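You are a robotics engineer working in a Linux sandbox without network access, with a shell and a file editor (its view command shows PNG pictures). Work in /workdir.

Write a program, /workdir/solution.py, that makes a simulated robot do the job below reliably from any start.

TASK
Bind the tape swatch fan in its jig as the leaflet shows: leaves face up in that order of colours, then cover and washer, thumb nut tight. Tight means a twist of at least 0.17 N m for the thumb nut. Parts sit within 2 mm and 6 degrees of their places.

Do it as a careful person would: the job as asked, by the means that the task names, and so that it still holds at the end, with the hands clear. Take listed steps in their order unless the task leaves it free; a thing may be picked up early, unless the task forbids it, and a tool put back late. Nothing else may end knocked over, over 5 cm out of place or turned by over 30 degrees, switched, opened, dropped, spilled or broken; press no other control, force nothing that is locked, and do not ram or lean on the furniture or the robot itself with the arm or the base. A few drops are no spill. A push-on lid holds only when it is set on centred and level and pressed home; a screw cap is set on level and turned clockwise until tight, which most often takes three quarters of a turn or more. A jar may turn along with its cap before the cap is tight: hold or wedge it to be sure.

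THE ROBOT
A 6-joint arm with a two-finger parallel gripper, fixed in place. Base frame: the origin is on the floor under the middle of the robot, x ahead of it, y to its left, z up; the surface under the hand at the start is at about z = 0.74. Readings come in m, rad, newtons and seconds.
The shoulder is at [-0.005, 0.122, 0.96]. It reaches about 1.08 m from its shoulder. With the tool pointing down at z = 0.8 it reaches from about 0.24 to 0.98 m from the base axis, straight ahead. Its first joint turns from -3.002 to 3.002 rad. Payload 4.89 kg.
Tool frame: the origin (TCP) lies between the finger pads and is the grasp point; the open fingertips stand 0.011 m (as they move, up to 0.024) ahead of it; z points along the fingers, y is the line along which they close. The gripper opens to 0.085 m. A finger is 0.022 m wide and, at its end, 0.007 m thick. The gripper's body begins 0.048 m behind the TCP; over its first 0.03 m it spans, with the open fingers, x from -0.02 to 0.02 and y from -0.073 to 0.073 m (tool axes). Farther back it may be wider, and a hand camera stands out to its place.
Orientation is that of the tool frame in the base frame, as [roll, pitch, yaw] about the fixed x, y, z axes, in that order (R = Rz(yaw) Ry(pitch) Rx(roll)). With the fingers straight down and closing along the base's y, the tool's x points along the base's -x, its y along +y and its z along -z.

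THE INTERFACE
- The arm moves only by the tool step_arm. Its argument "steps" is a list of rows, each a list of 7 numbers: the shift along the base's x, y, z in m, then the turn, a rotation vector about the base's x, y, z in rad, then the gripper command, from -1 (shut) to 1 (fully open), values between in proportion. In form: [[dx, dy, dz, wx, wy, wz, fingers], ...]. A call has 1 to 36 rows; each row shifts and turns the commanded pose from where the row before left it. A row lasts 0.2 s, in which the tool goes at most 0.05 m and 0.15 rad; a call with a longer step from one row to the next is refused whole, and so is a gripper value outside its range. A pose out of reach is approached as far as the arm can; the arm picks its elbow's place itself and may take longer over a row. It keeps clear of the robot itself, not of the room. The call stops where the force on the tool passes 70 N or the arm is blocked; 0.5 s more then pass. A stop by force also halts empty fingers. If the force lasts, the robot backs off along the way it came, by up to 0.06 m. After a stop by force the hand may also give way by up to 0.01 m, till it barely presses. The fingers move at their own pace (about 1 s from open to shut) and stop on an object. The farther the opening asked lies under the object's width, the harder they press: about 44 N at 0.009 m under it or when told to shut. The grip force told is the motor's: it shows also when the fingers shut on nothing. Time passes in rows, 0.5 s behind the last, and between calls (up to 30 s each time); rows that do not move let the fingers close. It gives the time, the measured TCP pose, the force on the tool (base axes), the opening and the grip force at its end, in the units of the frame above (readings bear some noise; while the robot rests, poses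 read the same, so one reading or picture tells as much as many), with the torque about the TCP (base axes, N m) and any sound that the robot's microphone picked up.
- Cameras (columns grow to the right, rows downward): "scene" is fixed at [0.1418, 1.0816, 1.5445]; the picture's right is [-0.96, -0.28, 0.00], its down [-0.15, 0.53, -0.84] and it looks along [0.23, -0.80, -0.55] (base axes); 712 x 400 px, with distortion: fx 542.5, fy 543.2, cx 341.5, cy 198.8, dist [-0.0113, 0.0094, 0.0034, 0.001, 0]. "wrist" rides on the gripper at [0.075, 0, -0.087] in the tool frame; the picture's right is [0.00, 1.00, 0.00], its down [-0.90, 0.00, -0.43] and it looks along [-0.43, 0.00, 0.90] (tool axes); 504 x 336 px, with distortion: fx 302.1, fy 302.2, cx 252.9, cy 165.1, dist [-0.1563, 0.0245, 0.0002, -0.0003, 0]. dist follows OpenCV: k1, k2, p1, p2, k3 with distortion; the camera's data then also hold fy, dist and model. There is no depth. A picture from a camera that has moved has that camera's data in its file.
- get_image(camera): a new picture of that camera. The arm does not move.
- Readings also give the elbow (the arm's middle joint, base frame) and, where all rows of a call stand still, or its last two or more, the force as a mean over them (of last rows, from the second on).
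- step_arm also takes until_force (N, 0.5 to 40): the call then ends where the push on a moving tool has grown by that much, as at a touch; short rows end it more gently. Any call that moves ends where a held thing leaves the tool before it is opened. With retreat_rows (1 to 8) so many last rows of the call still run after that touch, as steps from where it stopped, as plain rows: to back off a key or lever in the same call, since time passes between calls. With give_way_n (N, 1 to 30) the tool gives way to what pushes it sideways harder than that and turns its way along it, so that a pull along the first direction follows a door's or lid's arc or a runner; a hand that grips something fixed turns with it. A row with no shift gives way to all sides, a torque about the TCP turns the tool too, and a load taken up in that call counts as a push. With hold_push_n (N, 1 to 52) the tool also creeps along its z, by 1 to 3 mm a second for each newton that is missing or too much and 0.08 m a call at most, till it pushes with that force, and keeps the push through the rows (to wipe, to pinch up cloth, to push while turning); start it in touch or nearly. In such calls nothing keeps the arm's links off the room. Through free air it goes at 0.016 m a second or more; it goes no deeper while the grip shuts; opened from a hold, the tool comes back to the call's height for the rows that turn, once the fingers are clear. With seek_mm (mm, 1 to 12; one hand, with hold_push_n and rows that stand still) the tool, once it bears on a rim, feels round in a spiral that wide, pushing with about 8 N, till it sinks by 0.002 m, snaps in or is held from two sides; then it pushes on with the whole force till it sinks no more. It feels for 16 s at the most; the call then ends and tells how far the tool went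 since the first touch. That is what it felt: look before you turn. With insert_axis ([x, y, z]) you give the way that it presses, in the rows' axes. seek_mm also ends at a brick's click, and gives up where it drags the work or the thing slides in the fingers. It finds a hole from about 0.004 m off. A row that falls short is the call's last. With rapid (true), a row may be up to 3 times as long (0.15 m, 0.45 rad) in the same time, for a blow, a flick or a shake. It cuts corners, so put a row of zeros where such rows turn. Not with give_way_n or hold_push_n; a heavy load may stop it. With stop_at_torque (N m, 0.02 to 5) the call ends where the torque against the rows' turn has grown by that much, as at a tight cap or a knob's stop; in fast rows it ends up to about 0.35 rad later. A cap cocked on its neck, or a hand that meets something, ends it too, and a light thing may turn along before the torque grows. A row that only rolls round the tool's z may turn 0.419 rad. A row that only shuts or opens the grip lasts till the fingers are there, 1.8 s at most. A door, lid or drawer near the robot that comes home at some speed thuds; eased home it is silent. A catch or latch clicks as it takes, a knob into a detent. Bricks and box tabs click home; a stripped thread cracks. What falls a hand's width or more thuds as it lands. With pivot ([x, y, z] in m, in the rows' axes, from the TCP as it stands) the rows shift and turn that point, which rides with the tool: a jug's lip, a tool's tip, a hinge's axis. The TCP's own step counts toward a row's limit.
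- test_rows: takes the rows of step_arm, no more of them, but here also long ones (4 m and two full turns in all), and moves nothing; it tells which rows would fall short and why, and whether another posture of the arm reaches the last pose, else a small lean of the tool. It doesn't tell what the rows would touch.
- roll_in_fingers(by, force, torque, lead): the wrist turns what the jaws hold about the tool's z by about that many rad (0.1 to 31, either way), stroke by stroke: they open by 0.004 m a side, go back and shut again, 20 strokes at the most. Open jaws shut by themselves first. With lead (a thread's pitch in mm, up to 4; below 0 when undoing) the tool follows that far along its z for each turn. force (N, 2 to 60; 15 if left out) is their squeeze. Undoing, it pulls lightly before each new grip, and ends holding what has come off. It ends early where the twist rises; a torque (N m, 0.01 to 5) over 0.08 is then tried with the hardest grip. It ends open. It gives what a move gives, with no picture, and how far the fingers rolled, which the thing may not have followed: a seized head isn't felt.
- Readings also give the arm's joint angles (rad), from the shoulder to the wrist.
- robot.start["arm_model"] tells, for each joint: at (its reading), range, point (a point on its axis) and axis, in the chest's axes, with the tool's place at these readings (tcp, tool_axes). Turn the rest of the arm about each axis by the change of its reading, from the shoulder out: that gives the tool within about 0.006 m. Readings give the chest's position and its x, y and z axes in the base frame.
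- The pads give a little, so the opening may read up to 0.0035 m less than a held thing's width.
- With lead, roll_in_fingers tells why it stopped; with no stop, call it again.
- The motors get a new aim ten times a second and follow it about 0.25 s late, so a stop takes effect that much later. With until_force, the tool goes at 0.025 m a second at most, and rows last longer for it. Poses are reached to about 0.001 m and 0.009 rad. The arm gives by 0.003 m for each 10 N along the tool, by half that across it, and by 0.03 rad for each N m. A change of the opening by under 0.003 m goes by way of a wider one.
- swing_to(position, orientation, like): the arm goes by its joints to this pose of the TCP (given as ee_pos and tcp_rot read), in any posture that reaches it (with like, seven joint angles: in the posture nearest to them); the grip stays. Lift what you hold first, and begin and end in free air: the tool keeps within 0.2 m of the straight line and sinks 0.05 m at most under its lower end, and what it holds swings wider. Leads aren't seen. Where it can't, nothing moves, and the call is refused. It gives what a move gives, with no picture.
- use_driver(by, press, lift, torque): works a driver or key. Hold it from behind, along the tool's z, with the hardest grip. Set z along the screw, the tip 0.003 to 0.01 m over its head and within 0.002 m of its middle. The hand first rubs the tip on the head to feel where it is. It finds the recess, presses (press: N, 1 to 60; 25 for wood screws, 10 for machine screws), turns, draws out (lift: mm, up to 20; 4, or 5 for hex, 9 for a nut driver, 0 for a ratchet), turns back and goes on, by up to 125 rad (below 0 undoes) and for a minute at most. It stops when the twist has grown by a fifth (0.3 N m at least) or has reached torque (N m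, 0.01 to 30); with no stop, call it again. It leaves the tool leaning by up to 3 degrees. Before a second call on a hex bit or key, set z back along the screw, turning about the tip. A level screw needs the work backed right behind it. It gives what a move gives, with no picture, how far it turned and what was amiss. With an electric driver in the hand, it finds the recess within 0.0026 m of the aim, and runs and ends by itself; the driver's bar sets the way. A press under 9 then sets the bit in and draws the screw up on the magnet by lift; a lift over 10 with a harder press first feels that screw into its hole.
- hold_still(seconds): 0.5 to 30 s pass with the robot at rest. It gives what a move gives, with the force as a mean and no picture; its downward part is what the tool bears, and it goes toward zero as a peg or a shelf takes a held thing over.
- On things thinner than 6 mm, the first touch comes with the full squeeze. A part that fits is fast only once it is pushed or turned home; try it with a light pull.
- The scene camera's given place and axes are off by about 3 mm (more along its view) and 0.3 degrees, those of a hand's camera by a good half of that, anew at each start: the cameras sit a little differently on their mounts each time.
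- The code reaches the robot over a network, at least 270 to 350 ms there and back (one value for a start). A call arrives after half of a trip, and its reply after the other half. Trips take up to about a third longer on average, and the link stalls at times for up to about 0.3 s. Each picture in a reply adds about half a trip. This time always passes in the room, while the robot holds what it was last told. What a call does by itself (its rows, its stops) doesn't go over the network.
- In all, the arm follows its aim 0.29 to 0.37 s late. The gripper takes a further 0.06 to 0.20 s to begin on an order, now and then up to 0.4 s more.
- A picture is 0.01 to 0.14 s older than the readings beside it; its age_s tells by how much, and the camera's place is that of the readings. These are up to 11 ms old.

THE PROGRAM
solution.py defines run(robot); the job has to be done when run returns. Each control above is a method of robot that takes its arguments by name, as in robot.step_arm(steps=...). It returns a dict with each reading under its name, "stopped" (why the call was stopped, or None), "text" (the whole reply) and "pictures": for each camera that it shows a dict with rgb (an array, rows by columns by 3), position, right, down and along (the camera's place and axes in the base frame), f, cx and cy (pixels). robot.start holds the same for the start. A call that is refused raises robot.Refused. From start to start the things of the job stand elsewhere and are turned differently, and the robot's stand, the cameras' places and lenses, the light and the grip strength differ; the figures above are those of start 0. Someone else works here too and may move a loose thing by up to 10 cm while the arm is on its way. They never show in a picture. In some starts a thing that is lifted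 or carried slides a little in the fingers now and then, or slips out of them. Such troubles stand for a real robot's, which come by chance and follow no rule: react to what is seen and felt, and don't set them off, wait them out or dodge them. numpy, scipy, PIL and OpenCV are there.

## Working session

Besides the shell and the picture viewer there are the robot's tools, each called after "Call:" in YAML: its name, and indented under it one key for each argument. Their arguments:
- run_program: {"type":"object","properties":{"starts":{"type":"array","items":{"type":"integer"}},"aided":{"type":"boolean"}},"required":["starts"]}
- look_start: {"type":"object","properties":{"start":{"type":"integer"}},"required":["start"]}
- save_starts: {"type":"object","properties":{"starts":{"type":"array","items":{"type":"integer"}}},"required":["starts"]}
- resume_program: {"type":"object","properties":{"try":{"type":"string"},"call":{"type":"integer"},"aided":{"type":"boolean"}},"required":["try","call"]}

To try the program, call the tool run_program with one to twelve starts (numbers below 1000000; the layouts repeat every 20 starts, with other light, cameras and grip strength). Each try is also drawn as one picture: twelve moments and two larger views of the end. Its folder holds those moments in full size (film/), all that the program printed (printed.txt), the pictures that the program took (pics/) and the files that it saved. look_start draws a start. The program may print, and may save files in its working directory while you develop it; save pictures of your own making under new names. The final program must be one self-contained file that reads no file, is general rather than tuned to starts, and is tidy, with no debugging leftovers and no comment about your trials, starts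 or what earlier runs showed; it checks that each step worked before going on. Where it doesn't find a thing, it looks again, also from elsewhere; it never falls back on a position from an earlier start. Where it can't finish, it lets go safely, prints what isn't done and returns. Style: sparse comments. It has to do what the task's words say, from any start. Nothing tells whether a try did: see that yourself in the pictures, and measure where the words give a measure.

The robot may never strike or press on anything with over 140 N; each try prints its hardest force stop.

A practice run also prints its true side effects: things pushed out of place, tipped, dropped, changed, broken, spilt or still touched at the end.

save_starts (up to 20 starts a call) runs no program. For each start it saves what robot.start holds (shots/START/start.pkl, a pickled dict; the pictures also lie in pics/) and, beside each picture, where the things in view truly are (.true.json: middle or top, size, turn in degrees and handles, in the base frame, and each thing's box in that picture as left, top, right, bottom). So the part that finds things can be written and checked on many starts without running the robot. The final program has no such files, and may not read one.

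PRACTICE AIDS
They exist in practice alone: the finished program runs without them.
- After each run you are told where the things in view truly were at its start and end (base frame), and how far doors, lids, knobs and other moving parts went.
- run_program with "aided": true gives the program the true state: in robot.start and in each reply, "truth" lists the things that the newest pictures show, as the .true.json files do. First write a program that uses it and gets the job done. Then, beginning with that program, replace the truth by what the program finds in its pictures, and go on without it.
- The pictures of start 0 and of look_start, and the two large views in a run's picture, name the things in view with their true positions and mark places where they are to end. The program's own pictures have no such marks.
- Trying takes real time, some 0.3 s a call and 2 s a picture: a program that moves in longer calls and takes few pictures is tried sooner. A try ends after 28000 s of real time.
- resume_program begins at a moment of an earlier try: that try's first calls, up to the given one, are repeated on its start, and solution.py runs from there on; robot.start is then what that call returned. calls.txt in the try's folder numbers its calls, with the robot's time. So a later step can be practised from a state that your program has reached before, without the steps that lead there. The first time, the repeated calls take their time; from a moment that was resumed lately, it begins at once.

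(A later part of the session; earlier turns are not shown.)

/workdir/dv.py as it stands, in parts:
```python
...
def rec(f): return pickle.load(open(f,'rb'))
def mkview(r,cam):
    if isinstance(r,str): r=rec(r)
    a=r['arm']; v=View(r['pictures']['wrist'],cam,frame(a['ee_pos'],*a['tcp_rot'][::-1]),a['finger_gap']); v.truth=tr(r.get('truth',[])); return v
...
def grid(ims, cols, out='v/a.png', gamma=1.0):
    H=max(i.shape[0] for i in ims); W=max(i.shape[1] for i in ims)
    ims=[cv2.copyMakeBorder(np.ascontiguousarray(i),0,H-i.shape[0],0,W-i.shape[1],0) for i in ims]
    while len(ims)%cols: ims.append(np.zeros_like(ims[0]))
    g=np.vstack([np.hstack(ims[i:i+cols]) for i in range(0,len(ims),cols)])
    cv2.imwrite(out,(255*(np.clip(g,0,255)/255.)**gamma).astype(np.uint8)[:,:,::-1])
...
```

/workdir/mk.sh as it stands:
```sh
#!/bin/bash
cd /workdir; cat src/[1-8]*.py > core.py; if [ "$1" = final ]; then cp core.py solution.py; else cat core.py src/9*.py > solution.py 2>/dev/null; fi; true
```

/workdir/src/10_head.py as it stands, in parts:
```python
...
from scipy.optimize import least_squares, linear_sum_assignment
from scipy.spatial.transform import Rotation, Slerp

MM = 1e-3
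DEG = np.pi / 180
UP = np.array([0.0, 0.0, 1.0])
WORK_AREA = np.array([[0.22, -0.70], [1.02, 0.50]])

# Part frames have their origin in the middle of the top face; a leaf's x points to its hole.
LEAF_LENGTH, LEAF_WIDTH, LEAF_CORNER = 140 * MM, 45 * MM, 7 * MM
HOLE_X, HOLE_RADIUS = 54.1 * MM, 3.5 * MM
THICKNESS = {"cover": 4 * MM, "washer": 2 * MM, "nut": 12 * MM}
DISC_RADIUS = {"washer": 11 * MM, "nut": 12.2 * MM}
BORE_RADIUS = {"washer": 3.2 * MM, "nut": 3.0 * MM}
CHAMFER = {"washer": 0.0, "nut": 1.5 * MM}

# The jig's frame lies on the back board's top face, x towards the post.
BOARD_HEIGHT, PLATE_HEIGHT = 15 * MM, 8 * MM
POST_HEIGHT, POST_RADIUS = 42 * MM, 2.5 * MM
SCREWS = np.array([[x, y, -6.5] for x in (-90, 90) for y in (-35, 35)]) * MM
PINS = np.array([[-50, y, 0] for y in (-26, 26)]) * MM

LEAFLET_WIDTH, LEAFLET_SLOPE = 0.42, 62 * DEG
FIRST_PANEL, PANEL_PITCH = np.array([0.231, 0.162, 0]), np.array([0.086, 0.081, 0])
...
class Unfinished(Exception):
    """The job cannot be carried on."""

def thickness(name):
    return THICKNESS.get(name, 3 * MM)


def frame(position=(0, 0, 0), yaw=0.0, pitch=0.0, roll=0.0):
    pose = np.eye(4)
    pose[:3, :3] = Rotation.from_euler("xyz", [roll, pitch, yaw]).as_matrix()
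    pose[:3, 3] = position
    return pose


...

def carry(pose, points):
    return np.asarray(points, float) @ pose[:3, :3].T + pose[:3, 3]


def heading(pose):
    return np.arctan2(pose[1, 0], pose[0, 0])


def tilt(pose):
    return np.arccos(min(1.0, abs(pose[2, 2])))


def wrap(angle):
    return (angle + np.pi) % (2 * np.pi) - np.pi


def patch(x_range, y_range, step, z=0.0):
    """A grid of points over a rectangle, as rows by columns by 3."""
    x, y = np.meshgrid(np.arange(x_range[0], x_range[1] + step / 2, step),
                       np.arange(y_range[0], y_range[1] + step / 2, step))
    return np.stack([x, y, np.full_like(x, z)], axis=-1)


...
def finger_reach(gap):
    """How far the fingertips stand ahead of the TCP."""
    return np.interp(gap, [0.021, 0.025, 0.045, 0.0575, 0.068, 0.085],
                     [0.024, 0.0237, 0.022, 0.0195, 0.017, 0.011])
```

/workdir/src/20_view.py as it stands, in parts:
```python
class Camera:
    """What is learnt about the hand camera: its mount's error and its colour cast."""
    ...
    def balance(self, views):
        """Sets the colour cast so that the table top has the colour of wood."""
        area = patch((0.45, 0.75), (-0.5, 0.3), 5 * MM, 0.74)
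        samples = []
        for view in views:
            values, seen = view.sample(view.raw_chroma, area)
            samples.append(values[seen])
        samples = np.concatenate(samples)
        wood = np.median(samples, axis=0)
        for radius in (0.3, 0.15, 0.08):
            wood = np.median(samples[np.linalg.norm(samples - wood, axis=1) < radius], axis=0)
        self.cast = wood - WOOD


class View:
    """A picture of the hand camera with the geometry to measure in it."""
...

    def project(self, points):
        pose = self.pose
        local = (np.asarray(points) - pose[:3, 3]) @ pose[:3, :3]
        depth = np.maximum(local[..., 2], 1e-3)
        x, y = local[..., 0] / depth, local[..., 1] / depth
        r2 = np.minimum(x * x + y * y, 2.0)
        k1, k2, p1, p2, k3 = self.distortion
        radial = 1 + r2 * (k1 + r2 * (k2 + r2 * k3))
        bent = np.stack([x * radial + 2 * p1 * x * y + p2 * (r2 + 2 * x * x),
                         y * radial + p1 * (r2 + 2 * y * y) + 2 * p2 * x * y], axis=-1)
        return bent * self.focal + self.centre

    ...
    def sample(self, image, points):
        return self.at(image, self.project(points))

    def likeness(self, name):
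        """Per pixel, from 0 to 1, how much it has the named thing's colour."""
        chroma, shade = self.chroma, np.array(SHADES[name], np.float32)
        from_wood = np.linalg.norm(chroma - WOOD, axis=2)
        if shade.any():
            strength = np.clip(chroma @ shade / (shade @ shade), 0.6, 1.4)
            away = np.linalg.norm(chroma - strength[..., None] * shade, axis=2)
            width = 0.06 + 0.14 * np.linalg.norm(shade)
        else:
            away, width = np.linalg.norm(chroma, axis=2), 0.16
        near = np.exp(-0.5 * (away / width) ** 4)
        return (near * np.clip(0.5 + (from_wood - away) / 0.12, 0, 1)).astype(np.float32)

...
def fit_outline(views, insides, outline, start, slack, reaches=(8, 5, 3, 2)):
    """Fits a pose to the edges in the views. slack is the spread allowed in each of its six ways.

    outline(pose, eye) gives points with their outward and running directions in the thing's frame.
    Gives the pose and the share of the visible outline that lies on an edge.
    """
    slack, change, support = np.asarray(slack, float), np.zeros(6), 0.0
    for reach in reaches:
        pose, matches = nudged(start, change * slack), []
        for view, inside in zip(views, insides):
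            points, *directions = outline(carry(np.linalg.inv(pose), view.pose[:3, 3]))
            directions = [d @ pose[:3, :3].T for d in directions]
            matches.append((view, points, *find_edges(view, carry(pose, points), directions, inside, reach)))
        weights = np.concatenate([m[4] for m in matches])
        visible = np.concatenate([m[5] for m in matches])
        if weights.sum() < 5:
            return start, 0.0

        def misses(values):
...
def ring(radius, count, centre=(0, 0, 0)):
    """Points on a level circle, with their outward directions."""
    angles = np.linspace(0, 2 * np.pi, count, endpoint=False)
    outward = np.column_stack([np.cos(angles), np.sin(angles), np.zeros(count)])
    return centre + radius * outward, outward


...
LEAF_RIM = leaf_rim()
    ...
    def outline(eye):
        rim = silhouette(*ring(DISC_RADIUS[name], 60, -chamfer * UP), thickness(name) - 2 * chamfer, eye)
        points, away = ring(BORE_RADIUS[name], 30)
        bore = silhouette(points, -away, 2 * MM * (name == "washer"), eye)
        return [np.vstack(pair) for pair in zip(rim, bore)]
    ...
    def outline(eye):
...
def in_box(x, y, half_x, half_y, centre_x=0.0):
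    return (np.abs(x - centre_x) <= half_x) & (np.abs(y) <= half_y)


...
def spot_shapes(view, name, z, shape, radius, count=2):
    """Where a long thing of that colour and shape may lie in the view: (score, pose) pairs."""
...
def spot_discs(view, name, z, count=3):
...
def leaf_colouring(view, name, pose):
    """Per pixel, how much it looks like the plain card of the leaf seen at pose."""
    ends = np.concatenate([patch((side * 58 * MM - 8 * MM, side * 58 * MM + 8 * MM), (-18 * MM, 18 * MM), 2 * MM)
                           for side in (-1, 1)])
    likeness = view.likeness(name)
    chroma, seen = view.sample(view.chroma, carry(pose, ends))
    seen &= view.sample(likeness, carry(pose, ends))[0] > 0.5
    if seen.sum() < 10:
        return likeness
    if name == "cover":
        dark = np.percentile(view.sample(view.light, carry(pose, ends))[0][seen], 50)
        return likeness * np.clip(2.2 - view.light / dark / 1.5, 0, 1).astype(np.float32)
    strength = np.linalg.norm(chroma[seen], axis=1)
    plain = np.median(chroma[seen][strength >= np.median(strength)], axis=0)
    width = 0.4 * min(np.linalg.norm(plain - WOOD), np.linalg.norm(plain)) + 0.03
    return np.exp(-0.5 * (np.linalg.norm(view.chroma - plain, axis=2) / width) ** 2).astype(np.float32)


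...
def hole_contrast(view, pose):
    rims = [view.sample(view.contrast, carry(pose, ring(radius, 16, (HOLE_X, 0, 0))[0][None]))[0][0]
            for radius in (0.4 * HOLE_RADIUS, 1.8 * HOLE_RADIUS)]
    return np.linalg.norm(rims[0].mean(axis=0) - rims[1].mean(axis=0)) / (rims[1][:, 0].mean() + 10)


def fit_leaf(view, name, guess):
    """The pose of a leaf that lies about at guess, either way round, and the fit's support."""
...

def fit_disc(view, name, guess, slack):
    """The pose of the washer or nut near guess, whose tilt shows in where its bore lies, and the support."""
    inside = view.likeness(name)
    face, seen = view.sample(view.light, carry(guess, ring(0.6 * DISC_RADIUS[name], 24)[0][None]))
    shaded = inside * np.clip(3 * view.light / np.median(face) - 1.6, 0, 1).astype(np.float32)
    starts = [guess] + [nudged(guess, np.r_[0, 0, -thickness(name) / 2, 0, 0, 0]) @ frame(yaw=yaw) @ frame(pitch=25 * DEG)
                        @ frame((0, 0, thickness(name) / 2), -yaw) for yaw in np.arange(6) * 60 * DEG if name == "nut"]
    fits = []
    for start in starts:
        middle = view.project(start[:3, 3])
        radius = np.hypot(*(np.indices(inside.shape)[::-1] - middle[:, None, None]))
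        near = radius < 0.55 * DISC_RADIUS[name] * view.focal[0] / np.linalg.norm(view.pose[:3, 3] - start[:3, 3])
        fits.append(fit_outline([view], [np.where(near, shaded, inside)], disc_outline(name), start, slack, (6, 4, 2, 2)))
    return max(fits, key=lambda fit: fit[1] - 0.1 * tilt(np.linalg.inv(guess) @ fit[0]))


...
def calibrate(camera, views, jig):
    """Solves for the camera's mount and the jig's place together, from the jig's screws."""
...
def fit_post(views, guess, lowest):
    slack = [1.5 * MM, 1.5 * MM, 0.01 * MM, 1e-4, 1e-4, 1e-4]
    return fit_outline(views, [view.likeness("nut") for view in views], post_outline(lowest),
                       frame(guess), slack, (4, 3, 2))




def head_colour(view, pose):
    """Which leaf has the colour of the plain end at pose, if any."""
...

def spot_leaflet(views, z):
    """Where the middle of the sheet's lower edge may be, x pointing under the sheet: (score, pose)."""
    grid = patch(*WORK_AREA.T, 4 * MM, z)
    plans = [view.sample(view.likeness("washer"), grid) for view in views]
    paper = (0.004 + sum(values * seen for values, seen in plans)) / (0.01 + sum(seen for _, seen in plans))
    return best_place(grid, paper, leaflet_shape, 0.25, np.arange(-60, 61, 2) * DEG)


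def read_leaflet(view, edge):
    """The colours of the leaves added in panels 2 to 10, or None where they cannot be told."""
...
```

```bash
cd /workdir; python3 - <<'EOF'
s=open('src/10_head.py').read()
s=s.replace('''WORK_AREA = np.array([[0.22, -0.70], [1.02, 0.50]])
''','''WORK_AREA = np.array([[0.22, -0.70], [1.02, 0.50]])
TABLE = 0.74
HOVER = TABLE + 0.10
SURVEY_HEIGHT = TABLE + 0.34

# The hand's frame is the tool's with z up, so that a hand pointing down is level.
TOOL_IN_HAND = np.diag([1.0, -1.0, -1.0, 1.0])
SHOULDER = np.array([-0.005, 0.122])
LENS, LENS_AXIS = np.array([0.075, 0, 0.087]), np.array([-0.43, 0, -0.90])
WIDE, FINGER_WIDTH, FINGER_THICKNESS = 85 * MM, 22 * MM, 7 * MM
# Spheres (x, y, z, radius) that enclose the fingers, gripper body, camera and wrist.
HAND_SPHERES = np.array([[0, -30, -8, 18], [0, 30, -8, 18], [0, -45, 25, 25], [0, 45, 25, 25],
                         [0, -50, 62, 30], [0, 50, 62, 30], [78, 0, 100, 38], [0, 0, 150, 62],
                         [0, 0, 240, 80]]) * MM
''')
s=s.replace('''def thickness(name):
    return THICKNESS.get(name, 3 * MM)
''','''class Setback(Exception):
    """A step did not work and may be tried afresh."""


def thickness(name):
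    return THICKNESS.get(name, 3 * MM)


def width(name):
    return 2 * DISC_RADIUS[name] if name in DISC_RADIUS else LEAF_WIDTH
''')
s=s.replace('''def carry(pose, points):''','''def raised(pose, height):
    return frame(height * UP) @ pose


def at_height(pose, z):
    return raised(pose, z - pose[2, 3])


def carry(pose, points):''')
s=s.replace('''def heading(pose):''','''def local(pose, points):
    return (np.asarray(points, float) - pose[:3, 3]) @ pose[:3, :3]


def apart(pose, other):
    """The level distance between two poses."""
    return np.linalg.norm(pose[:2, 3] - other[:2, 3])


def heading(pose):''')
s=s.replace("from scipy.spatial.transform import Rotation, Slerp","from scipy.spatial.transform import Rotation")
open('src/10_head.py','w').write(s)
s=open('src/20_view.py').read()
s=s.replace('''        local = (np.asarray(points) - pose[:3, 3]) @ pose[:3, :3]
        depth = np.maximum(local[..., 2], 1e-3)
        x, y = local[..., 0] / depth, local[..., 1] / depth
''','''        ahead = local(self.pose, points)
        depth = np.maximum(ahead[..., 2], 1e-3)
        x, y = ahead[..., 0] / depth, ahead[..., 1] / depth
''').replace('''    def project(self, points):
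        pose = self.pose
''','''    def project(self, points):
''')
s=s.replace("outline(carry(np.linalg.inv(pose), view.pose[:3, 3]))","outline(local(pose, view.pose[:3, 3]))")
s=s.replace("5 * MM, 0.74)","5 * MM, TABLE)")
s=s.replace("            width = 0.06 + 0.14 * np.linalg.norm(shade)","            spread = 0.06 + 0.14 * np.linalg.norm(shade)").replace("away, width = np.linalg.norm(chroma, axis=2), 0.16","away, spread = np.linalg.norm(chroma, axis=2), 0.16").replace("(away / width) ** 4","(away / spread) ** 4")
s=s.replace("    width = 0.4 * min(","    spread = 0.4 * min(").replace("axis=2) / width) ** 2","axis=2) / spread) ** 2")
s=s.replace('''def spot_leaflet(views, z):''','''def spot_leaflet(views):''').replace("4 * MM, z)\n    plans","4 * MM, TABLE)\n    plans")
s=s.replace('''def fit_disc(view''','''def leaf_merit(view, name, pose, support):
    """From 0 to 1, how surely the fitted pose is that leaf's."""
    if head_colour(view, pose) != name:
        return 0.0
    seen = view.sample(view.light, carry(pose, LEAF_RIM[0][None]))[1].mean()
    return support * min(1.0, hole_contrast(view, pose) / 0.3) * min(1.0, seen / 0.8)


def fit_disc(view''')
open('src/20_view.py','w').write(s)
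EOF
cat > src/30_arm.py <<'EOF'


class Arm:
    """Moves the hand by poses and keeps the newest readings."""

    def __init__(self, robot):
        self.robot, self.reading = robot, robot.start
        self.camera = Camera()
        self.opening = WIDE

    @property
    def hand(self):
        return frame(self.reading["ee_pos"], *self.reading["tcp_rot"][::-1]) @ TOOL_IN_HAND

    @property
    def gap(self):
        return self.reading["finger_gap"]

    def look(self):
        picture = self.robot.get_image(camera="wrist")["pictures"]["wrist"]
        return View(picture, self.camera, self.hand @ TOOL_IN_HAND, self.gap)

    @staticmethod
    def _bearing(pose):
        x, y = carry(pose, 0.25 * UP)[:2] - SHOULDER
        return np.arctan2(y, x)

    def _coordinates(self, pose, near=None):
        """Position, yaw, pitch and roll, with the yaw counted within the wrist's range."""
        roll, pitch, yaw = Rotation.from_matrix(pose[:3, :3]).as_euler("xyz")
        if near is not None:
            return np.r_[pose[:3, 3], near + wrap(yaw - near), pitch, roll]
        middle = self._bearing(pose) + np.pi
        return np.r_[pose[:3, 3], middle + np.clip(wrap(yaw - middle), -3.0, 3.0), pitch, roll]

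    def _run(self, rows, **options):
        grip = 2 * self.opening / WIDE - 1
        for first in range(0, len(rows), 36):
            steps = [[*map(float, row), float(grip)] for row in rows[first:first + 36]]
            self.reading = self.robot.step_arm(steps=steps, **options)
            if self.reading["stopped"]:
                return False
        return True

    def move(self, *poses, stride=45 * MM, rest=0, **options):
        """Goes through the poses, stride a row. Tells whether it got through without a stop."""
        joints, last = self.reading["joint angles"], self.hand
        here, rows = self._coordinates(last, joints[0] + np.pi - joints[-1]), []
        for pose in poses:
            there = self._coordinates(pose)
            count = max(np.linalg.norm(there[:3] - here[:3]) / stride, np.linalg.norm(there[3:] - here[3:]) / 0.13)
            for values in np.linspace(here, there, int(count) + 2)[1:]:
                step = frame(values[:3], *values[3:])
                turn = Rotation.from_matrix(step[:3, :3] @ last[:3, :3].T).as_rotvec()
                rows.append(np.r_[step[:3, 3] - last[:3, 3], turn])
                last = step
            here = there
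        return self._run(rows + [np.zeros(6)] * rest, **options)

    def settle(self, pose, tolerance):
        """Corrects the hand's place till it is within the tolerance of pose."""
        for _ in range(5):
            hand = self.hand
            turned = Rotation.from_matrix(pose[:3, :3].T @ hand[:3, :3]).magnitude()
            if apart(hand, pose) < tolerance and abs(hand[2, 3] - pose[2, 3]) < 1 * MM and turned < 0.01:
                return
            self.move(pose, stride=8 * MM, give_way_n=4, until_force=8)

    def lower(self, z, stride, force, **options):
        """Goes straight down to the height z. Tells whether it got there without a touch."""
        return self.move(at_height(self.hand, z), stride=stride, until_force=force, **options)

    def rise(self, z):
        if self.hand[2, 3] < z - 1 * MM:
            self.move(at_height(self.hand, z), stride=20 * MM)

    def grip(self, opening):
        self.opening = opening
        self._run([np.zeros(6)])

    def roll(self, **options):
        self.reading = self.robot.roll_in_fingers(**options)
        self.opening = self.gap
EOF
cat > src/40_bench.py <<'EOF'


class Bench:
    """Where things are, as last seen, and what room they leave for the hand."""

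    def __init__(self):
        self.jig = self.post = self.leaflet = None
        self.places, self.racked = {}, {}
        self.stack = []

    @property
    def stack_top(self):
        return self.jig[2, 3] + sum(map(thickness, self.stack))

    def seat(self, name):
        """The pose that the part is to have on top of the stack."""
        x, y = self.post[:2] - carry(self.jig, PINS.mean(axis=0))[:2]
        axis = frame([*self.post[:2], self.stack_top + thickness(name)], np.arctan2(y, x))
        return axis if name in DISC_RADIUS else axis @ frame((-HOLE_X, 0, 0))

    def floor(self, points, without=None):
        """The height of whatever is known to stand at the points."""
        blocks = [(at_height(self.jig, TABLE + PLATE_HEIGHT), 98 * MM, 43 * MM), (self.jig, 79 * MM, 31 * MM),
                  (at_height(self.jig, self.stack_top), LEAF_LENGTH / 2, LEAF_WIDTH / 2),
                  (frame(self.post), POST_RADIUS, POST_RADIUS)]
        blocks += [(self.jig @ frame(pin), POST_RADIUS, POST_RADIUS) for pin in PINS]
        blocks += [(at_height(pose @ frame((side * RAIL_X, 0, 0)), TABLE + RAIL_HEIGHT), 6 * MM, 38 * MM)
                   for pose in self.racked.values() for side in (-1, 1)]
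        blocks += [(pose, DISC_RADIUS.get(name, LEAF_LENGTH / 2), width(name) / 2)
                   for name, pose in self.places.items() if name != without and name not in self.stack]
        height = np.full(points.shape[:-1], TABLE)
        for pose, half_x, half_y in blocks:
            x, y, _ = np.moveaxis(local(frame(pose[:3, 3], heading(pose)), points), -1, 0)
            height = np.maximum(height, in_box(x, y, half_x, half_y) * pose[2, 3])
        return height

    def from_leaflet(self, points):
        """At least how far the points are from the standing leaflet."""
        x, y, z = np.moveaxis(local(self.leaflet, points), -1, 0)
        before = z * np.cos(LEAFLET_SLOPE) - x * np.sin(LEAFLET_SLOPE)
        return np.max([before, -x, np.abs(y) - LEAFLET_WIDTH / 2, z - LEAFLET_HEIGHT, x - LEAFLET_DEPTH], axis=0)

    def clearance(self, hand):
        return np.min(self.from_leaflet(carry(hand, HAND_SPHERES[:, :3])) - HAND_SPHERES[:, 3])

    def shows(self, view, pose):
        """Whether the view sees that place itself, and not the leaflet's pictures before it."""
        return self.from_leaflet(np.linspace(pose[:3, 3], view.pose[:3, 3], 80)).min() > 0

    def route(self, start, end):
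        """Poses that lead from start to end without brushing the leaflet."""
        def before_leaflet(pose):
            back = max(0.0, local(self.leaflet, pose[:3, 3])[0] + 0.13)
            return frame(-back * self.leaflet[:3, 0]) @ pose

        height = max(start[2, 3], end[2, 3])
        line = np.linspace(start[:3, 3], end[:3, 3], 30)
        lifted = [at_height(start, height)] if height > start[2, 3] + 0.02 else []
        if self.leaflet is None or self.from_leaflet(line).min() > 0.10:
            return [end] if start[2, 3] > HOVER - 0.02 else lifted + [end]
        return [before_leaflet(start), before_leaflet(end), end]

    def grasps(self, name, pose):
        """Ways to take the part, best first: the hand's pose when shut, its opening, and if room is scant."""
        half, ways = width(name) / 2, []
        if name in DISC_RADIUS:
            middle = carry(pose, -thickness(name) / 2 * UP)
            top = middle[2] + thickness(name) / 2
            centres = [(frame([*middle[:2], top], yaw), 0.3 * MM * abs(wrap(yaw - heading(self.jig))))
                       for yaw in np.arange(30, 331, 15) * DEG]
        else:
            level = pose if tilt(pose) > 5 * DEG else frame(pose[:3, 3], heading(pose))
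            centres = [(level @ frame((x, 0, 0)), abs(x) / 40) for x in np.arange(-24, 25, 6) * MM]
        wanted = GRIP_DEPTH.get(name, thickness(name) + 5 * MM)
        for centre, penalty in centres:
            for spare in (7 * MM, 4 * MM):
                swept = np.concatenate([patch((-FINGER_WIDTH / 2 - 2 * MM, FINGER_WIDTH / 2 + 2 * MM), band, 1 * MM)
                                        for side in (-1, 1) for band in
                                        [sorted([side * (half + 1 * MM), side * (half + spare + FINGER_THICKNESS + 2 * MM)])]])
                swept = carry(centre, swept)
                depth = min(wanted, np.min(swept[..., 2] - self.floor(swept, name)) - 0.5 * MM)
                hand = centre @ frame((finger_reach(2 * half) - max(depth, thickness(name))) * UP)
                cost = penalty - depth + (7 * MM - spare) / 3 + max(0.0, 10 * MM - self.clearance(hand))
                ways.append((cost, hand, 2 * (half + spare), depth < thickness(name) + 2 * MM))
        return [way[1:] for way in sorted(ways, key=lambda way: way[0])]
EOF
python3 - <<'EOF'
s=open('/workdir/src/10_head.py').read()
s=s.replace("PINS = np.array([[-50, y, 0] for y in (-26, 26)]) * MM","PINS = np.array([[-50, y, 35] for y in (-26, 26)]) * MM\nRAIL_X, RAIL_HEIGHT = 44 * MM, 12 * MM")
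s=s.replace("LEAFLET_WIDTH, LEAFLET_SLOPE = 0.42, 62 * DEG","LEAFLET_WIDTH, LEAFLET_HEIGHT, LEAFLET_DEPTH, LEAFLET_SLOPE = 0.42, 0.265, 0.195, 62 * DEG")
s=s.replace('''CHAMFER = {''','''GRIP_DEPTH = {"washer": 3.5 * MM, "nut": 9 * MM}
CHAMFER = {''')
open('/workdir/src/10_head.py','w').write(s)
EOF
cat > src/50_job.py <<'EOF'


def aimed_at(point, yaw, pitch, distance):
    """The hand's pose from which its camera looks straight at the point."""
    hand = frame(yaw=yaw, pitch=pitch)
    return frame(point - carry(hand, LENS + distance * LENS_AXIS)) @ hand


class Job:
    def __init__(self, robot):
        self.arm, self.bench = Arm(robot), Bench()
        self.order = None
        self.held = self.in_hand = None

    # Getting about

    def travel(self, hand, opening=None):
        self.arm.rise(HOVER - 0.01)
        if opening is not None:
            self.arm.opening = opening
        stride = 25 * MM if self.held else 45 * MM
        arrived = self.arm.move(*self.bench.route(self.arm.hand, hand), stride=stride, rest=1)
        self.check_hold()
        if not arrived:
            raise Setback(f"the arm was stopped on its way: {self.arm.reading['stopped']}")

    def look_from(self, hand, opening=None):
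        self.travel(hand, opening)
        return self.arm.look()

    def check_hold(self):
        if self.held and abs(self.arm.gap - width(self.held)) > 3.5 * MM:
            name, self.held = self.held, None
            raise Setback(f"the {name} is not in the fingers")

    # Finding things

    def survey(self, round_number=0):
        """Views of the whole table; later rounds look from other places and sides."""
        x, yaw, shift = [(0.58, 90, 0.0), (0.50, 270, -0.08), (0.68, 90, -0.08)][round_number % 3]
        hands = [frame((x, y + shift, SURVEY_HEIGHT), yaw * DEG, -0.2) for y in (0.22, 0.03, -0.16, -0.35)]
        if apart(self.arm.hand, hands[-1]) < apart(self.arm.hand, hands[0]):
            hands.reverse()
        return [self.look_from(hand, WIDE) for hand in hands]

    def get_bearings(self):
        for round_number in range(3):
            views = self.survey(round_number)
            self.arm.camera.balance(views)
            score, self.bench.leaflet = spot_leaflet(views)
            if score > 0.35 and self.read_order(views) and self.find_jig(views):
                break
        else:
            raise Unfinished("the jig was not found" if self.order else "the leaflet could not be read")
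        for name in self.order:
            for _, pose in self.sightings(name, views)[:1]:
                self.bench.places[name] = pose
                if name not in DISC_RADIUS:
                    self.bench.racked[name] = pose

    def read_order(self, views):
        for distance in (0.42, 0.37):
            if self.order:
                break
            middle = carry(self.bench.leaflet @ frame(pitch=-LEAFLET_SLOPE), (0.14, 0, 0))
            view = self.look_from(aimed_at(middle, heading(self.bench.leaflet) + np.pi, 25 * DEG, distance), WIDE)
            self.bench.leaflet = spot_leaflet(views + [view])[1]
            colours = read_leaflet(view, self.bench.leaflet)
            self.order = colours and colours + ["cover", "washer", "nut"]
        return self.order is not None

    def find_jig(self, views):
        """Measures the jig from several sides, which also tells how the camera sits on the hand."""
        bench = self.bench
        spots = [spot for view in views for spot in spot_shapes(view, "board", TABLE + BOARD_HEIGHT, nest_shape, 0.09)
                 if bench.shows(view, spot[1])]
        for _, jig in sorted(spots, key=lambda spot: -spot[0])[:3]:
            hands = [aimed_at(jig[:3, 3], heading(jig) + yaw * DEG, pitch * DEG, 0.21)
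                     for yaw, pitch in ((180, -5), (90, -25), (90, 10), (0, 10), (0, -10))]
            close = [self.look_from(hand, WIDE) for hand in hands if bench.clearance(hand) > 15 * MM]
            bench.jig, screws = calibrate(self.arm.camera, close, jig)
            if screws >= 7:
                ends = [bench.jig, bench.jig @ frame(yaw=np.pi)]
                fits = [fit_post(close, carry(end, (HOLE_X, 0, POST_HEIGHT)), 3 * MM) for end in ends]
                bench.jig, (post, _) = max(zip(ends, fits), key=lambda pair: pair[1][1])
                bench.post = post[:3, 3]
                self.measure_post()
                return True
            self.arm.camera.mount = np.zeros(6)
        return False

    def measure_post(self):
        """Finds the post with the hand held as it will be for threading."""
        bench = self.bench
        over = at_height(frame(bench.post, heading(bench.jig)), HOVER - 8 * MM)
        views = [self.look_from(over @ frame((x * MM, y * MM, 0)), WIDE) for x, y in ((-40, -25), (-40, 25), (-5, 0))]
        post, support = fit_post(views, bench.post, bench.stack_top - bench.jig[2, 3] + 3 * MM)
        if support > 0.3:
            bench.post = post[:3, 3]

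    def fit_part(self, view, name, guess):
        """The part's pose near guess, and from 0 to 1 how sure that is."""
        if name in DISC_RADIUS:
            pose, support = fit_disc(view, name, guess, [4 * MM, 4 * MM, 8 * MM, 20 * DEG, 20 * DEG, 1e-4])
            face = view.sample(view.likeness(name), carry(pose, ring(0.7 * DISC_RADIUS[name], 24)[0][None]))[0]
            return pose, support * min(1.0, face.mean() / 0.6)
        pose, support = fit_leaf(view, name, guess)
        return pose, leaf_merit(view, name, pose, support)

    def sightings(self, name, views):
        """Places where the views may show the part, likeliest first: (merit, pose) pairs."""
        found = []
        for view in views:
            if name in DISC_RADIUS:
                spots = spot_discs(view, name, TABLE + 14 * MM)
            else:
                spots = spot_shapes(view, name, TABLE + 14 * MM, leaf_shape, 0.085, 3)
            for score, guess in spots:
                if score > 0.25 and self.bench.shows(view, guess):
                    pose, merit = self.fit_part(view, name, guess)
                    found.append((score * merit, pose))
        found.sort(key=lambda pair: -pair[0])
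        return [(merit, pose) for index, (merit, pose) in enumerate(found)
                if merit > 0.12 and all(apart(pose, other) > 0.02 for _, other in found[:index])]

    def inspect(self, name, guess):
        """Looks closely where the part is thought to be, following it if it lies aside. Gives its pose or None."""
        for _ in range(3):
            hand = self.bench.grasps(name, guess)[0][0]
            hand = frame([*guess[:2, 3], max(HOVER, guess[2, 3] + 0.065)], heading(hand))
            if name in DISC_RADIUS:
                hand = hand @ frame((-40 * MM, 0, 0))
            while self.bench.clearance(hand) < 5 * MM:
                hand = frame(-5 * MM * self.bench.leaflet[:3, 0]) @ hand
            view = self.look_from(hand, WIDE if self.bench.clearance(hand) > 20 * MM else 60 * MM)
            pose, merit = self.fit_part(view, name, guess)
            if merit < 0.65:
                others = [self.fit_part(view, name, other) for _, other in self.sightings(name, [view])[:2]]
                pose, merit = max([(pose, merit)] + others, key=lambda pair: pair[1])
            if merit < 0.3:
                return None
            turned = name not in DISC_RADIUS and abs(wrap(heading(pose) - heading(hand))) > 15 * DEG
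            if merit > 0.55 and apart(pose, guess) < 15 * MM and not turned:
                return pose
            guess = pose
        return pose if merit > 0.5 else None

    def locate(self, name):
        places = self.bench.places
        pose = self.inspect(name, places.pop(name)) if name in places else None
        for round_number in range(3):
            if pose is None:
                views = self.survey(round_number)
                for _, guess in self.sightings(name, views)[:3]:
                    pose = self.inspect(name, guess) if pose is None else pose
        if pose is None:
            raise Unfinished(f"the {name} is nowhere to be seen")
        places[name] = pose
        return pose

    # Handling

    def pick(self, name, pose):
        arm, blocked = self.arm, []
        for hand, opening, scant in self.bench.grasps(name, pose):
            if any(np.abs(hand - other).max() < (0.6 if name in DISC_RADIUS else 11 * MM) for other in blocked):
                continue
            if self.reach_around(name, pose, hand, opening, scant):
                break
            blocked.append(hand)
            if len(blocked) == 3:
                raise Setback(f"the fingers found no room around the {name}")
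        else:
            raise Setback(f"the fingers found no room around the {name}")
        arm.grip(0.0)
        self.held, self.in_hand = name, np.linalg.inv(arm.hand) @ pose
        self.check_hold()
        arm.move(raised(arm.hand, 10 * MM), stride=5 * MM)
        arm.rise(HOVER)
        self.check_hold()

    def reach_around(self, name, pose, hand, opening, scant):
        """Brings the open fingers down beside the part. Tells whether they got deep enough."""
        arm = self.arm
        self.travel(at_height(hand, max(HOVER - 0.01, hand[2, 3] + 0.04)), opening)
        above = hand @ frame((0, 0, 14 * MM))
        if not arm.move(above, stride=5 * MM, until_force=5):
            return False
        arm.settle(above, 0.8 * MM)
        stretch = finger_reach(width(name)) - finger_reach(opening)
        beyond = stretch + 3 * MM if scant else 0.0
        if not arm.move(hand @ frame((0, 0, -beyond)), stride=1.5 * MM, until_force=4):
            arm.move(raised(arm.hand, stretch + 0.3 * MM))
        elif scant:
            arm.move(hand)
        tips = arm.hand[2, 3] - finger_reach(width(name))
        return tips < hand[2, 3] - finger_reach(width(name)) + max(0.5 * thickness(name), 1.2 * MM) \
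            or tips < pose[2, 3] - thickness(name)

    def measure_held(self, depth_slack):
        """Updates how the held part sits in the hand."""
        name, view, hand = self.held, self.arm.look(), self.arm.hand
        guess = hand @ frame((self.in_hand[0, 3], 0, self.in_hand[2, 3]))
        if name in DISC_RADIUS:
            pose, support = fit_disc(view, name, guess, [4 * MM, 1 * MM, depth_slack, 2 * DEG, 15 * DEG, 1e-4])
        else:
            slack = [6 * MM, 2 * MM, 3 * MM, 3 * DEG, 8 * DEG, 2 * DEG]
            pose, support = fit_outline([view], [leaf_colouring(view, name, guess)], leaf_outline, guess, slack,
                                        (14, 8, 5, 3, 2))
        if support < 0.45:
            raise Setback(f"the {name} sits badly in the fingers")
        self.in_hand = np.linalg.inv(hand) @ pose

    def hand_for(self, pose):
        """The hand's pose that brings the held part's hole to where it is in pose."""
        hole = np.array([0.0 if self.held in DISC_RADIUS else HOLE_X, 0, -thickness(self.held) / 2])
        roll, pitch, yaw = Rotation.from_matrix(self.in_hand[:3, :3]).as_euler("xyz")
        if self.held in DISC_RADIUS:
            roll = pitch = yaw = 0.0
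        angles = [angle if abs(angle) > limit * DEG else 0.0 for angle, limit in ((yaw, 1), (pitch, 2.5), (roll, 2.5))]
        hand = pose @ np.linalg.inv(frame((0, 0, 0), *angles))
        return frame(carry(pose, hole) - carry(hand @ self.in_hand, hole)) @ hand

    def thread(self, name):
        """Lowers the held part over the post, as far as the fingers allow."""
        arm, bench = self.arm, self.bench
        seat = bench.seat(name)
        on_post = at_height(seat, bench.post[2] + thickness(name))
        self.travel(self.hand_for(raised(on_post, 12 * MM)))
        depth_slack = 1 * MM
        for shift in SEARCH:
            self.check_hold()
            self.measure_held(depth_slack)
            if name in DISC_RADIUS and tilt(self.in_hand) > 15 * DEG:
                raise Setback(f"the {name} is tilted in the fingers")
            touching = self.hand_for(on_post @ frame([*shift, 0]))
            arm.settle(raised(touching, 4 * MM), 0.3 * MM)
            entry = ENTRY.get(name, 6 * MM)
            arm.lower(touching[2, 3] - entry - 2 * MM, 1.5 * MM, 3, give_way_n=1.5)
            self.check_hold()
            if arm.hand[2, 3] < touching[2, 3] - entry + 1 * MM:
                break
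            if name in DISC_RADIUS:
                self.in_hand[2, 3], depth_slack = on_post[2, 3] - arm.hand[2, 3], 0.3 * MM
            arm.move(raised(touching, 6 * MM))
        else:
            raise Setback(f"the {name} did not go over the post")
        bench.places[name] = seat
        lowest = max(self.hand_for(seat)[2, 3], bench.stack_top + finger_reach(width(name))) + 1 * MM
        for _ in range(3):
            if name == "nut" or arm.hand[2, 3] < lowest + 2 * MM:
                break
            arm.lower(lowest, 3 * MM, 6, give_way_n=1.5)

    def let_go(self):
        self.arm.grip(width(self.held) + 11 * MM)
        self.held = None
        self.arm.rise(HOVER - 0.01)

    def set_down(self):
        """Puts the held part down flat: a leaf back on its rack, a disc on the middle of the stack."""
        name, bench = self.held, self.bench
        rest = bench.racked.get(name, at_height(bench.jig, bench.stack_top + thickness(name)))
        self.travel(at_height(self.hand_for(rest), HOVER))
        self.arm.lower(self.hand_for(rest)[2, 3] - 2 * MM, 2 * MM, 4)
        bench.places[name] = rest
        self.let_go()

    def is_seated(self, name, pose):
        seat = self.bench.seat(name)
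        turned = name not in DISC_RADIUS and abs(wrap(heading(pose) - heading(seat))) > 3 * DEG
        return apart(pose, seat) < 2.5 * MM and abs(pose[2, 3] - seat[2, 3]) < 3.5 * MM and not turned

    def tighten(self):
        for _ in range(3):
            self.arm.roll(by=31, force=15, torque=0.25, lead=0.8)
            self.held = None

    def mount(self, name):
        """Gets one part to its place, whatever befalls it on the way."""
        for _ in range(8):
            try:
                if self.held:
                    self.set_down()
                pose = self.locate(name)
                if self.is_seated(name, pose):
                    self.bench.stack.append(name)
                    return
                self.pick(name, pose)
                self.thread(name)
                if name == "nut":
                    self.tighten()
                else:
                    self.let_go()
            except Setback as setback:
                print(f"Trying again: {setback}.")
        raise Unfinished(f"the {name} could not be put in its place")

    def do(self):
        self.get_bearings()
        for name in self.order:
            if name == "washer":
                self.measure_post()
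            self.mount(name)

    def withdraw(self):
        if self.held:
            self.set_down()
        self.arm.rise(HOVER + 0.04)


def run(robot):
    job = Job(robot)
    try:
        job.do()
        print("The swatch fan is bound.")
    except (Unfinished, Setback, robot.Refused) as trouble:
        left = [name for name in job.order or ["leaves", "cover", "washer", "nut"] if name not in job.bench.stack]
        print(f"Not finished: {trouble}. Not in place: {', '.join(left)}.")
    job.withdraw()
EOF
cat >> src/10_head.py <<'EOF'
EOF
python3 - <<'EOF'
s=open('/workdir/src/10_head.py').read()
s=s.replace('''CHAMFER = {''','''ENTRY = {"washer": 5 * MM, "nut": 2 * MM}
SEARCH = np.array([[0, 0], [0, 0], [0.8, 0], [-0.8, 0], [0, 0.8], [0, -0.8], [1.5, 0], [-1.5, 0]]) * MM
CHAMFER = {''')
open('/workdir/src/10_head.py','w').write(s)
EOF
cat > src/90_dev.py <<'EOF'


# ---- development wrapper (not part of the final program) ----
import pickle as _pickle, time as _time, traceback as _tb, copy as _copy
np.set_printoptions(precision=2, suppress=True, linewidth=200)
_log = open("log.txt", "w", buffering=1)
_state = {"n": 0, "job": None}


def _say(*a):
    print(*a, file=_log)


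def _p(pose):
    if pose is None: return "None"
    r, p, y = Rotation.from_matrix(pose[:3, :3]).as_euler("xyz", degrees=True)
    return f"({pose[0,3]*1e3:.1f},{pose[1,3]*1e3:.1f},{pose[2,3]*1e3:.1f} y{y:.1f} p{p:.1f} r{r:.1f})"


def _fmt(x):
    if isinstance(x, np.ndarray) and x.shape == (4, 4): return _p(x)
    if isinstance(x, (tuple, list)) and len(x) < 6: return "[" + ", ".join(map(_fmt, x)) + "]"
    if isinstance(x, View): return f"view{x.n}"
    if isinstance(x, float): return f"{x:.4f}"
    return str(x)[:60]


class _Robot:
    def __init__(s, r): s.r, s.start, s.Refused = r, r.start, r.Refused; s.last = r.start; s.calls = 0
    def __getattr__(s, name):
        def call(**kw):
            out = getattr(s.r, name)(**kw); s.calls += 1
            if name == "get_image":
                _state["n"] += 1
                pic = dict(out["pictures"]["wrist"]); 
                _pickle.dump({"pictures": {"wrist": pic}, "truth": out.get("truth", []), "arm": {k: s.last[k] for k in ("ee_pos", "tcp_rot", "finger_gap")},
                              "mount": _state["job"].arm.camera.mount, "cast": _state["job"].arm.camera.cast}, open(f"p{_state['n']:03d}.pkl", "wb"))
                _say(f"      #{s.calls} picture {_state['n']}")
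            else:
                s.last = out
                o = {k: v for k, v in kw.items() if k != "steps"}
                extra = {k: v for k, v in out.items() if k not in s.start and k not in ("taken", "truth", "mean force")}
                _say(f"      #{s.calls} t{out['clock']} {name[:4]} n{len(kw.get('steps', []))} {o or ''} {_p(frame(out['ee_pos'], *out['tcp_rot'][::-1]) @ TOOL_IN_HAND)} F{out['ft_force']} T{out['torque']} gap{out['finger_gap']*1e3:.1f} {('STOP ' + out['stopped']) if out['stopped'] else ''} {extra or ''}")
                if name != "step_arm": _say("      TEXT", [l for l in out["text"].split("\n") if ":" not in l[:16]])
            return out
        return call


def _trace(owner, name, after=None):
    f = getattr(owner, name)
    def g(s, *a, **kw):
        quiet = name in ("fit_part", "is_seated", "sightings")
        if not quiet: _say(f"> {name}", *map(_fmt, a))
        out = f(s, *a, **kw)
        if name == "fit_part" and out[1] < 0.2 and _state["job"].arm.hand[2, 3] > 1.0: return out
        if out is not None or after: _say(f"  < {name}", *(map(_fmt, a[:2]) if quiet else []), "=", _fmt(out), after(s) if after else "")
        return out
    setattr(owner, name, g)


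for _n in "locate inspect pick reach_around thread let_go set_down tighten is_seated fit_part sightings mount survey".split(): _trace(Job, _n)
_trace(Job, "measure_held", lambda s: _p(s.in_hand))
_trace(Job, "measure_post", lambda s: f"post {s.bench.post*1e3} in jig {local(s.bench.jig, s.bench.post)*1e3}")
_trace(Job, "find_jig", lambda s: f"{_p(s.bench.jig)} mount {s.arm.camera.mount*1e3}")
_trace(Job, "read_order", lambda s: f"{_p(s.bench.leaflet)} {s.order}")
_look, _init, _run, _mount = Arm.look, Job.__init__, run, Job.mount
def _look2(s):
    v = _look(s); v.n = _state["n"]; return v
def _init2(s, r):
    _init(s, r); _state["job"] = s
def _mount2(s, name):
    _pickle.dump({"bench": s.bench.__dict__, "camera": s.arm.camera.__dict__, "order": s.order, "calls": s.arm.robot.calls}, open(f"state_{name}.pkl", "wb"))
    return _mount(s, name)
Arm.look, Job.__init__, Job.mount = _look2, _init2, _mount2
_print = print
def print(*a, **kw):
    _print(*a, **kw)
    if "file" not in kw: _print("PRINT", *a, file=_log)


def run(robot):
    t0 = _time.time(); r = _Robot(robot)
    try:
        _run(r)
    except Exception:
        print(_tb.format_exc()[-900:])
    print(f"clock {r.last['clock']} real {_time.time() - t0:.0f} calls {r.calls} pictures {_state['n']}")
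EOF
./mk.sh; python3 -c "import core"; python3 -m pyflakes core.py 2>/dev/null
```

```text
(no output)
```

Call:
run_program:
  starts: [20]

```text
start 20: the program ran to its end; ended at 61 s after 36 calls; force stops 0; side effects: none; picture: runs/011_start20/film.png
truly, at the start (base frame, m): swatch leaf middle [0.547, -0.198, 0.753], turned -90.0 degrees; swatch leaf middle [0.436, 0.266, 0.753], turned -82.0 degrees; swatch leaf middle [0.62, -0.193, 0.753], turned -86.0 degrees; swatch leaf middle [0.507, 0.278, 0.753], turned -84.0 degrees; swatch leaf middle [0.328, -0.204, 0.753], turned -88.0 degrees; swatch leaf middle [0.579, 0.291, 0.753], turned -80.0 degrees; swatch leaf middle [0.401, -0.199, 0.753], turned -90.0 degrees; swatch leaf middle [0.362, 0.262, 0.753], turned -82.0 degrees; swatch leaf middle [0.474, -0.203, 0.753], turned -86.0 degrees; front cover middle [0.653, 0.295, 0.754], turned -82.0 degrees; nylon washer middle [0.401, 0.031, 0.763], turned 88.0 degrees; thumb nut middle [0.327, -0.025, 0.746], turned 51.0 degrees; drying rest middle [0.474, -0.205, 0.746], turned -88.0 degrees; leaflet middle [0.774, -0.053, 0.873], turned -93.0 degrees; back board middle [0.508, 0.005, 0.772], turned -90.0 degrees; peg block middle [0.4, -0.001, 0.753], turned -92.0 degrees
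truly, at the end (base frame, m): swatch leaf middle [0.547, -0.198, 0.753], turned -90.0 degrees; swatch leaf middle [0.436, 0.266, 0.753], turned -82.0 degrees; swatch leaf middle [0.62, -0.193, 0.753], turned -86.0 degrees; swatch leaf middle [0.507, 0.278, 0.753], turned -84.0 degrees; swatch leaf middle [0.328, -0.204, 0.753], turned -88.0 degrees; swatch leaf middle [0.579, 0.291, 0.753], turned -80.0 degrees; swatch leaf middle [0.401, -0.199, 0.753], turned -90.0 degrees; swatch leaf middle [0.362, 0.262, 0.753], turned -82.0 degrees; swatch leaf middle [0.474, -0.203, 0.753], turned -86.0 degrees; front cover middle [0.653, 0.295, 0.754], turned -82.0 degrees; nylon washer middle [0.401, 0.031, 0.763], turned 88.0 degrees; thumb nut middle [0.327, -0.025, 0.746], turned 51.0 degrees; leaflet middle [0.774, -0.053, 0.873], turned -93.0 degrees; back board middle [0.508, 0.005, 0.772], turned -90.0 degrees; peg block middle [0.4, -0.001, 0.753], turned -92.0 degrees; drying rest middle [0.474, -0.205, 0.746], turned -88.0 degrees
Not finished: the leaflet could not be read. Not in place: leaves, cover, washer, nut.
clock 60.7 real 66 calls 36 pictures 18
```

```bash
cd /workdir; cut -c1-200 runs/011_start20/log.txt | head -40; cat >> dv.py <<'EOF'
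def pv(d,n):
    r=rec(f'{d}/p{n:03d}.pkl'); cam=Camera(); cam.mount=r['mount']; cam.cast=r['cast']; v=mkview(r,cam); return v
def pics(d,ns,cols=3,gamma=0.8,scale=1):
    grid([cv2.putText(cv2.resize(pv(d,n).rgb,None,fx=scale,fy=scale),str(n),(4,18),0,0.6,(255,0,0),2) for n in ns],cols,gamma=gamma)
EOF
python3 -c "
from dv import *
pics('runs/011_start20',range(1,7))"
```

```text
> survey 0
      #1 t3.6 step n14  (580.2,-350.2,1079.9 y89.8 p-11.5 r0.0) F[0.5, -0.2, 0.2] T[-0.01, -0.03, 0.02] gap85.4  {"joints allow a turn about the tool's z of": [2.269, -3.665]}
      #2 picture 1
      #3 t6.3 step n6  (580.0,-160.4,1079.9 y89.8 p-11.4 r0.0) F[-0.4, -0.2, 0.7] T[0.0, 0.01, 0.01] gap85.4  {"joints allow a turn about the tool's z of": [2.094, -3.84]}
      #4 picture 2
      #5 t9.0 step n6  (580.3,31.0,1079.3 y90.3 p-11.5 r0.1) F[-0.4, 0.3, -0.8] T[-0.01, -0.01, -0.02] gap85.4  {"joints allow a turn about the tool's z of": [1.745, -4.189]}
      #6 picture 3
      #7 t11.7 step n6  (579.6,220.0,1080.9 y89.9 p-11.3 r-0.3) F[1.5, 0.9, 0.0] T[0.0, 0.0, -0.04] gap85.4  {"joints allow a turn about the tool's z of": [1.396, -4.712]}
      #8 picture 4
  < survey = [view1, view2, view3, view4] 
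> read_order [view1, view2, view3, view4]
      #9 t16.6 step n14  (524.1,-38.6,1081.4 y176.3 p24.9 r0.5) F[0.0, 0.6, 0.5] T[0.0, 0.0, -0.02] gap85.4  {"joints allow a turn about the tool's z of": [3.316, -2.618]}
      #10 picture 5
      #11 t19.4 step n3  (561.1,-47.7,1051.5 y177.6 p25.1 r-0.3) F[-0.6, -0.3, 0.2] T[-0.02, 0.01, 0.0] gap85.4  {"joints allow a turn about the tool's z of": [3.316, -2.618]}
      #12 picture 6
  < read_order = False (676.0,-52.0,740.0 y-2.0 p0.0 r0.0) None
> survey 1
      #13 t24.5 step n15  (500.0,140.0,1079.3 y-90.1 p-11.8 r-0.1) F[0.5, -0.5, 0.8] T[0.02, 0.01, 0.0] gap85.4  {"joints allow a turn about the tool's z of": [4.363, -1.571]}
      #14 picture 7
      #15 t27.2 step n6  (499.6,-50.3,1079.3 y-89.6 p-11.2 r-0.2) F[1.3, 0.0, -0.5] T[0.02, -0.02, -0.01] gap85.4  {"joints allow a turn about the tool's z of": [4.887, -1.047]}
      #16 picture 8
      #17 t29.8 step n6  (500.0,-238.7,1080.6 y-90.1 p-11.4 r0.1) F[-0.1, 0.2, 0.9] T[0.0, 0.02, 0.04] gap85.4  {"joints allow a turn about the tool's z of": [5.236, -0.698]}
      #18 picture 9
      #19 t32.5 step n6  (500.9,-431.0,1079.5 y-90.1 p-11.4 r0.1) F[0.4, -0.3, -0.2] T[0.01, -0.04, -0.02] gap85.4  {"joints allow a turn about the tool's z of": [5.585, -0.524]}
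      #20 picture 10
  < survey = [view7, view8, view9, view10] 
> read_order [view7, view8, view9, view10]
      #21 t37.6 step n15  (526.3,-42.5,1083.0 y178.1 p24.9 r-0.1) F[0.0, 1.0, 0.2] T[0.0, -0.04, 0.02] gap85.4  {"joints allow a turn about the tool's z of": [3.316, -2.618]}
      #22 picture 11
      #23 t40.3 step n3  (566.0,-43.4,1050.4 y178.2 p24.8 r-0.1) F[-0.8, -0.2, 0.4] T[0.01, 0.0, -0.01] gap85.4  {"joints allow a turn about the tool's z of": [3.316, -2.618]}
      #24 picture 12
  < read_order = False (680.0,-48.0,740.0 y-2.0 p0.0 r0.0) None
> survey 2
      #25 t45.1 step n14  (681.1,139.0,1079.7 y90.0 p-11.2 r0.3) F[-0.3, 0.1, 0.4] T[0.0, -0.03, -0.01] gap85.4  {"joints allow a turn about the tool's z of": [1.571, -4.538]}
      #26 picture 13
      #27 t47.8 step n6  (679.4,-50.3,1081.0 y90.0 p-11.7 r0.1) F[1.0, 1.2, -0.3] T[-0.02, 0.05, -0.04] gap85.4  {"joints allow a turn about the tool's z of": [1.745, -4.189]}
      #28 picture 14
      #29 t50.4 step n6  (680.4,-240.5,1079.9 y90.0 p-11.7 r0.1) F[0.3, -0.1, -0.1] T[0.0, -0.02, -0.01] gap85.4  {"joints allow a turn about the tool's z of": [2.094, -3.84]}
      #30 picture 15
      #31 t53.1 step n6  (678.6,-428.6,1079.8 y90.0 p-11.1 r-0.1) F[0.2, -0.2, 0.7] T[-0.02, 0.0, 0.0] gap85.4  {"joints allow a turn about the tool's z of": [2.269, -3.665]}
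```

View /workdir/v/a.png

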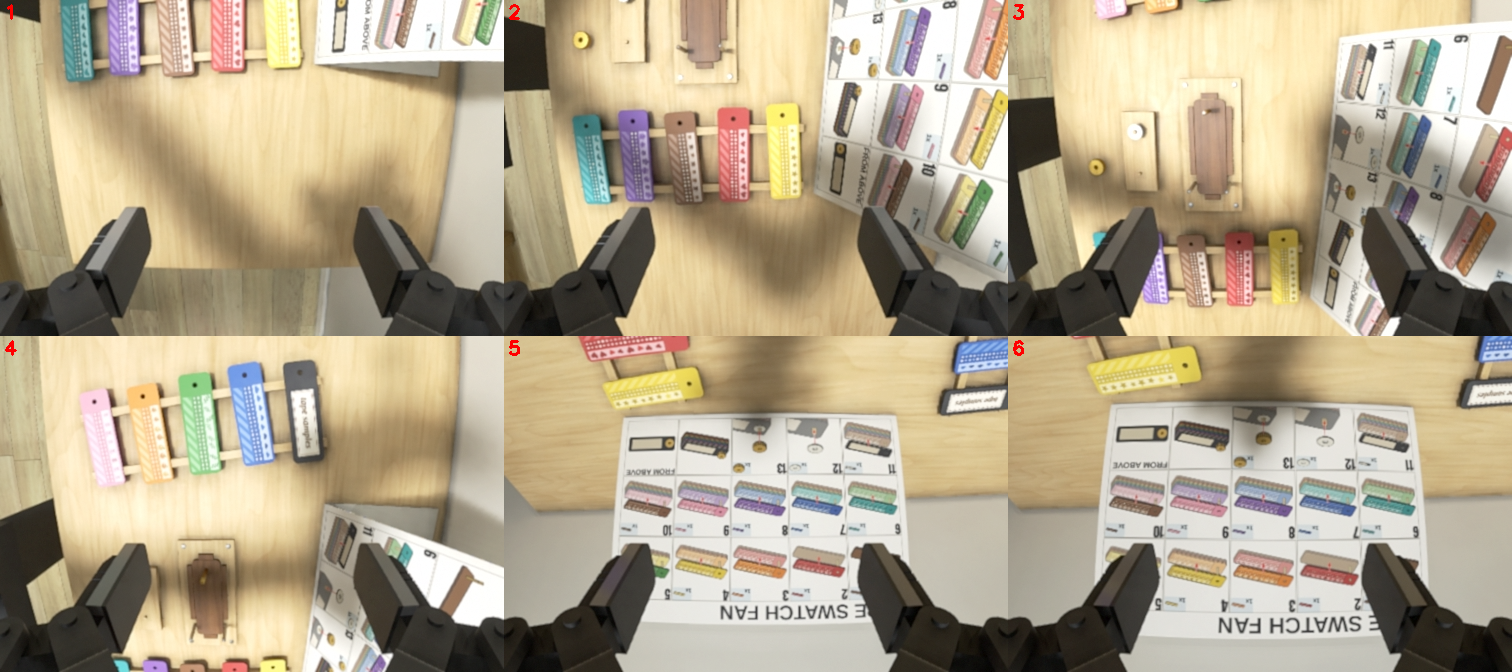

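```bash
cd /workdir; python3 - <<'EOF'
s=open('src/50_job.py').read()
s=s.replace("for distance in (0.42, 0.37):","for distance, height in ((0.42, 0.24), (0.36, 0.27)):").replace("(0.14, 0, 0))","(height, 0, 0))")
open('src/50_job.py','w').write(s)
s=open('src/90_dev.py').read()
s=s.replace('''k not in ("taken", "truth", "mean force")}''','''k not in ("taken", "truth", "mean force") and not k.startswith("joints")}''')
open('src/90_dev.py','w').write(s)
EOF
./mk.sh
```

```text
(no output)
```

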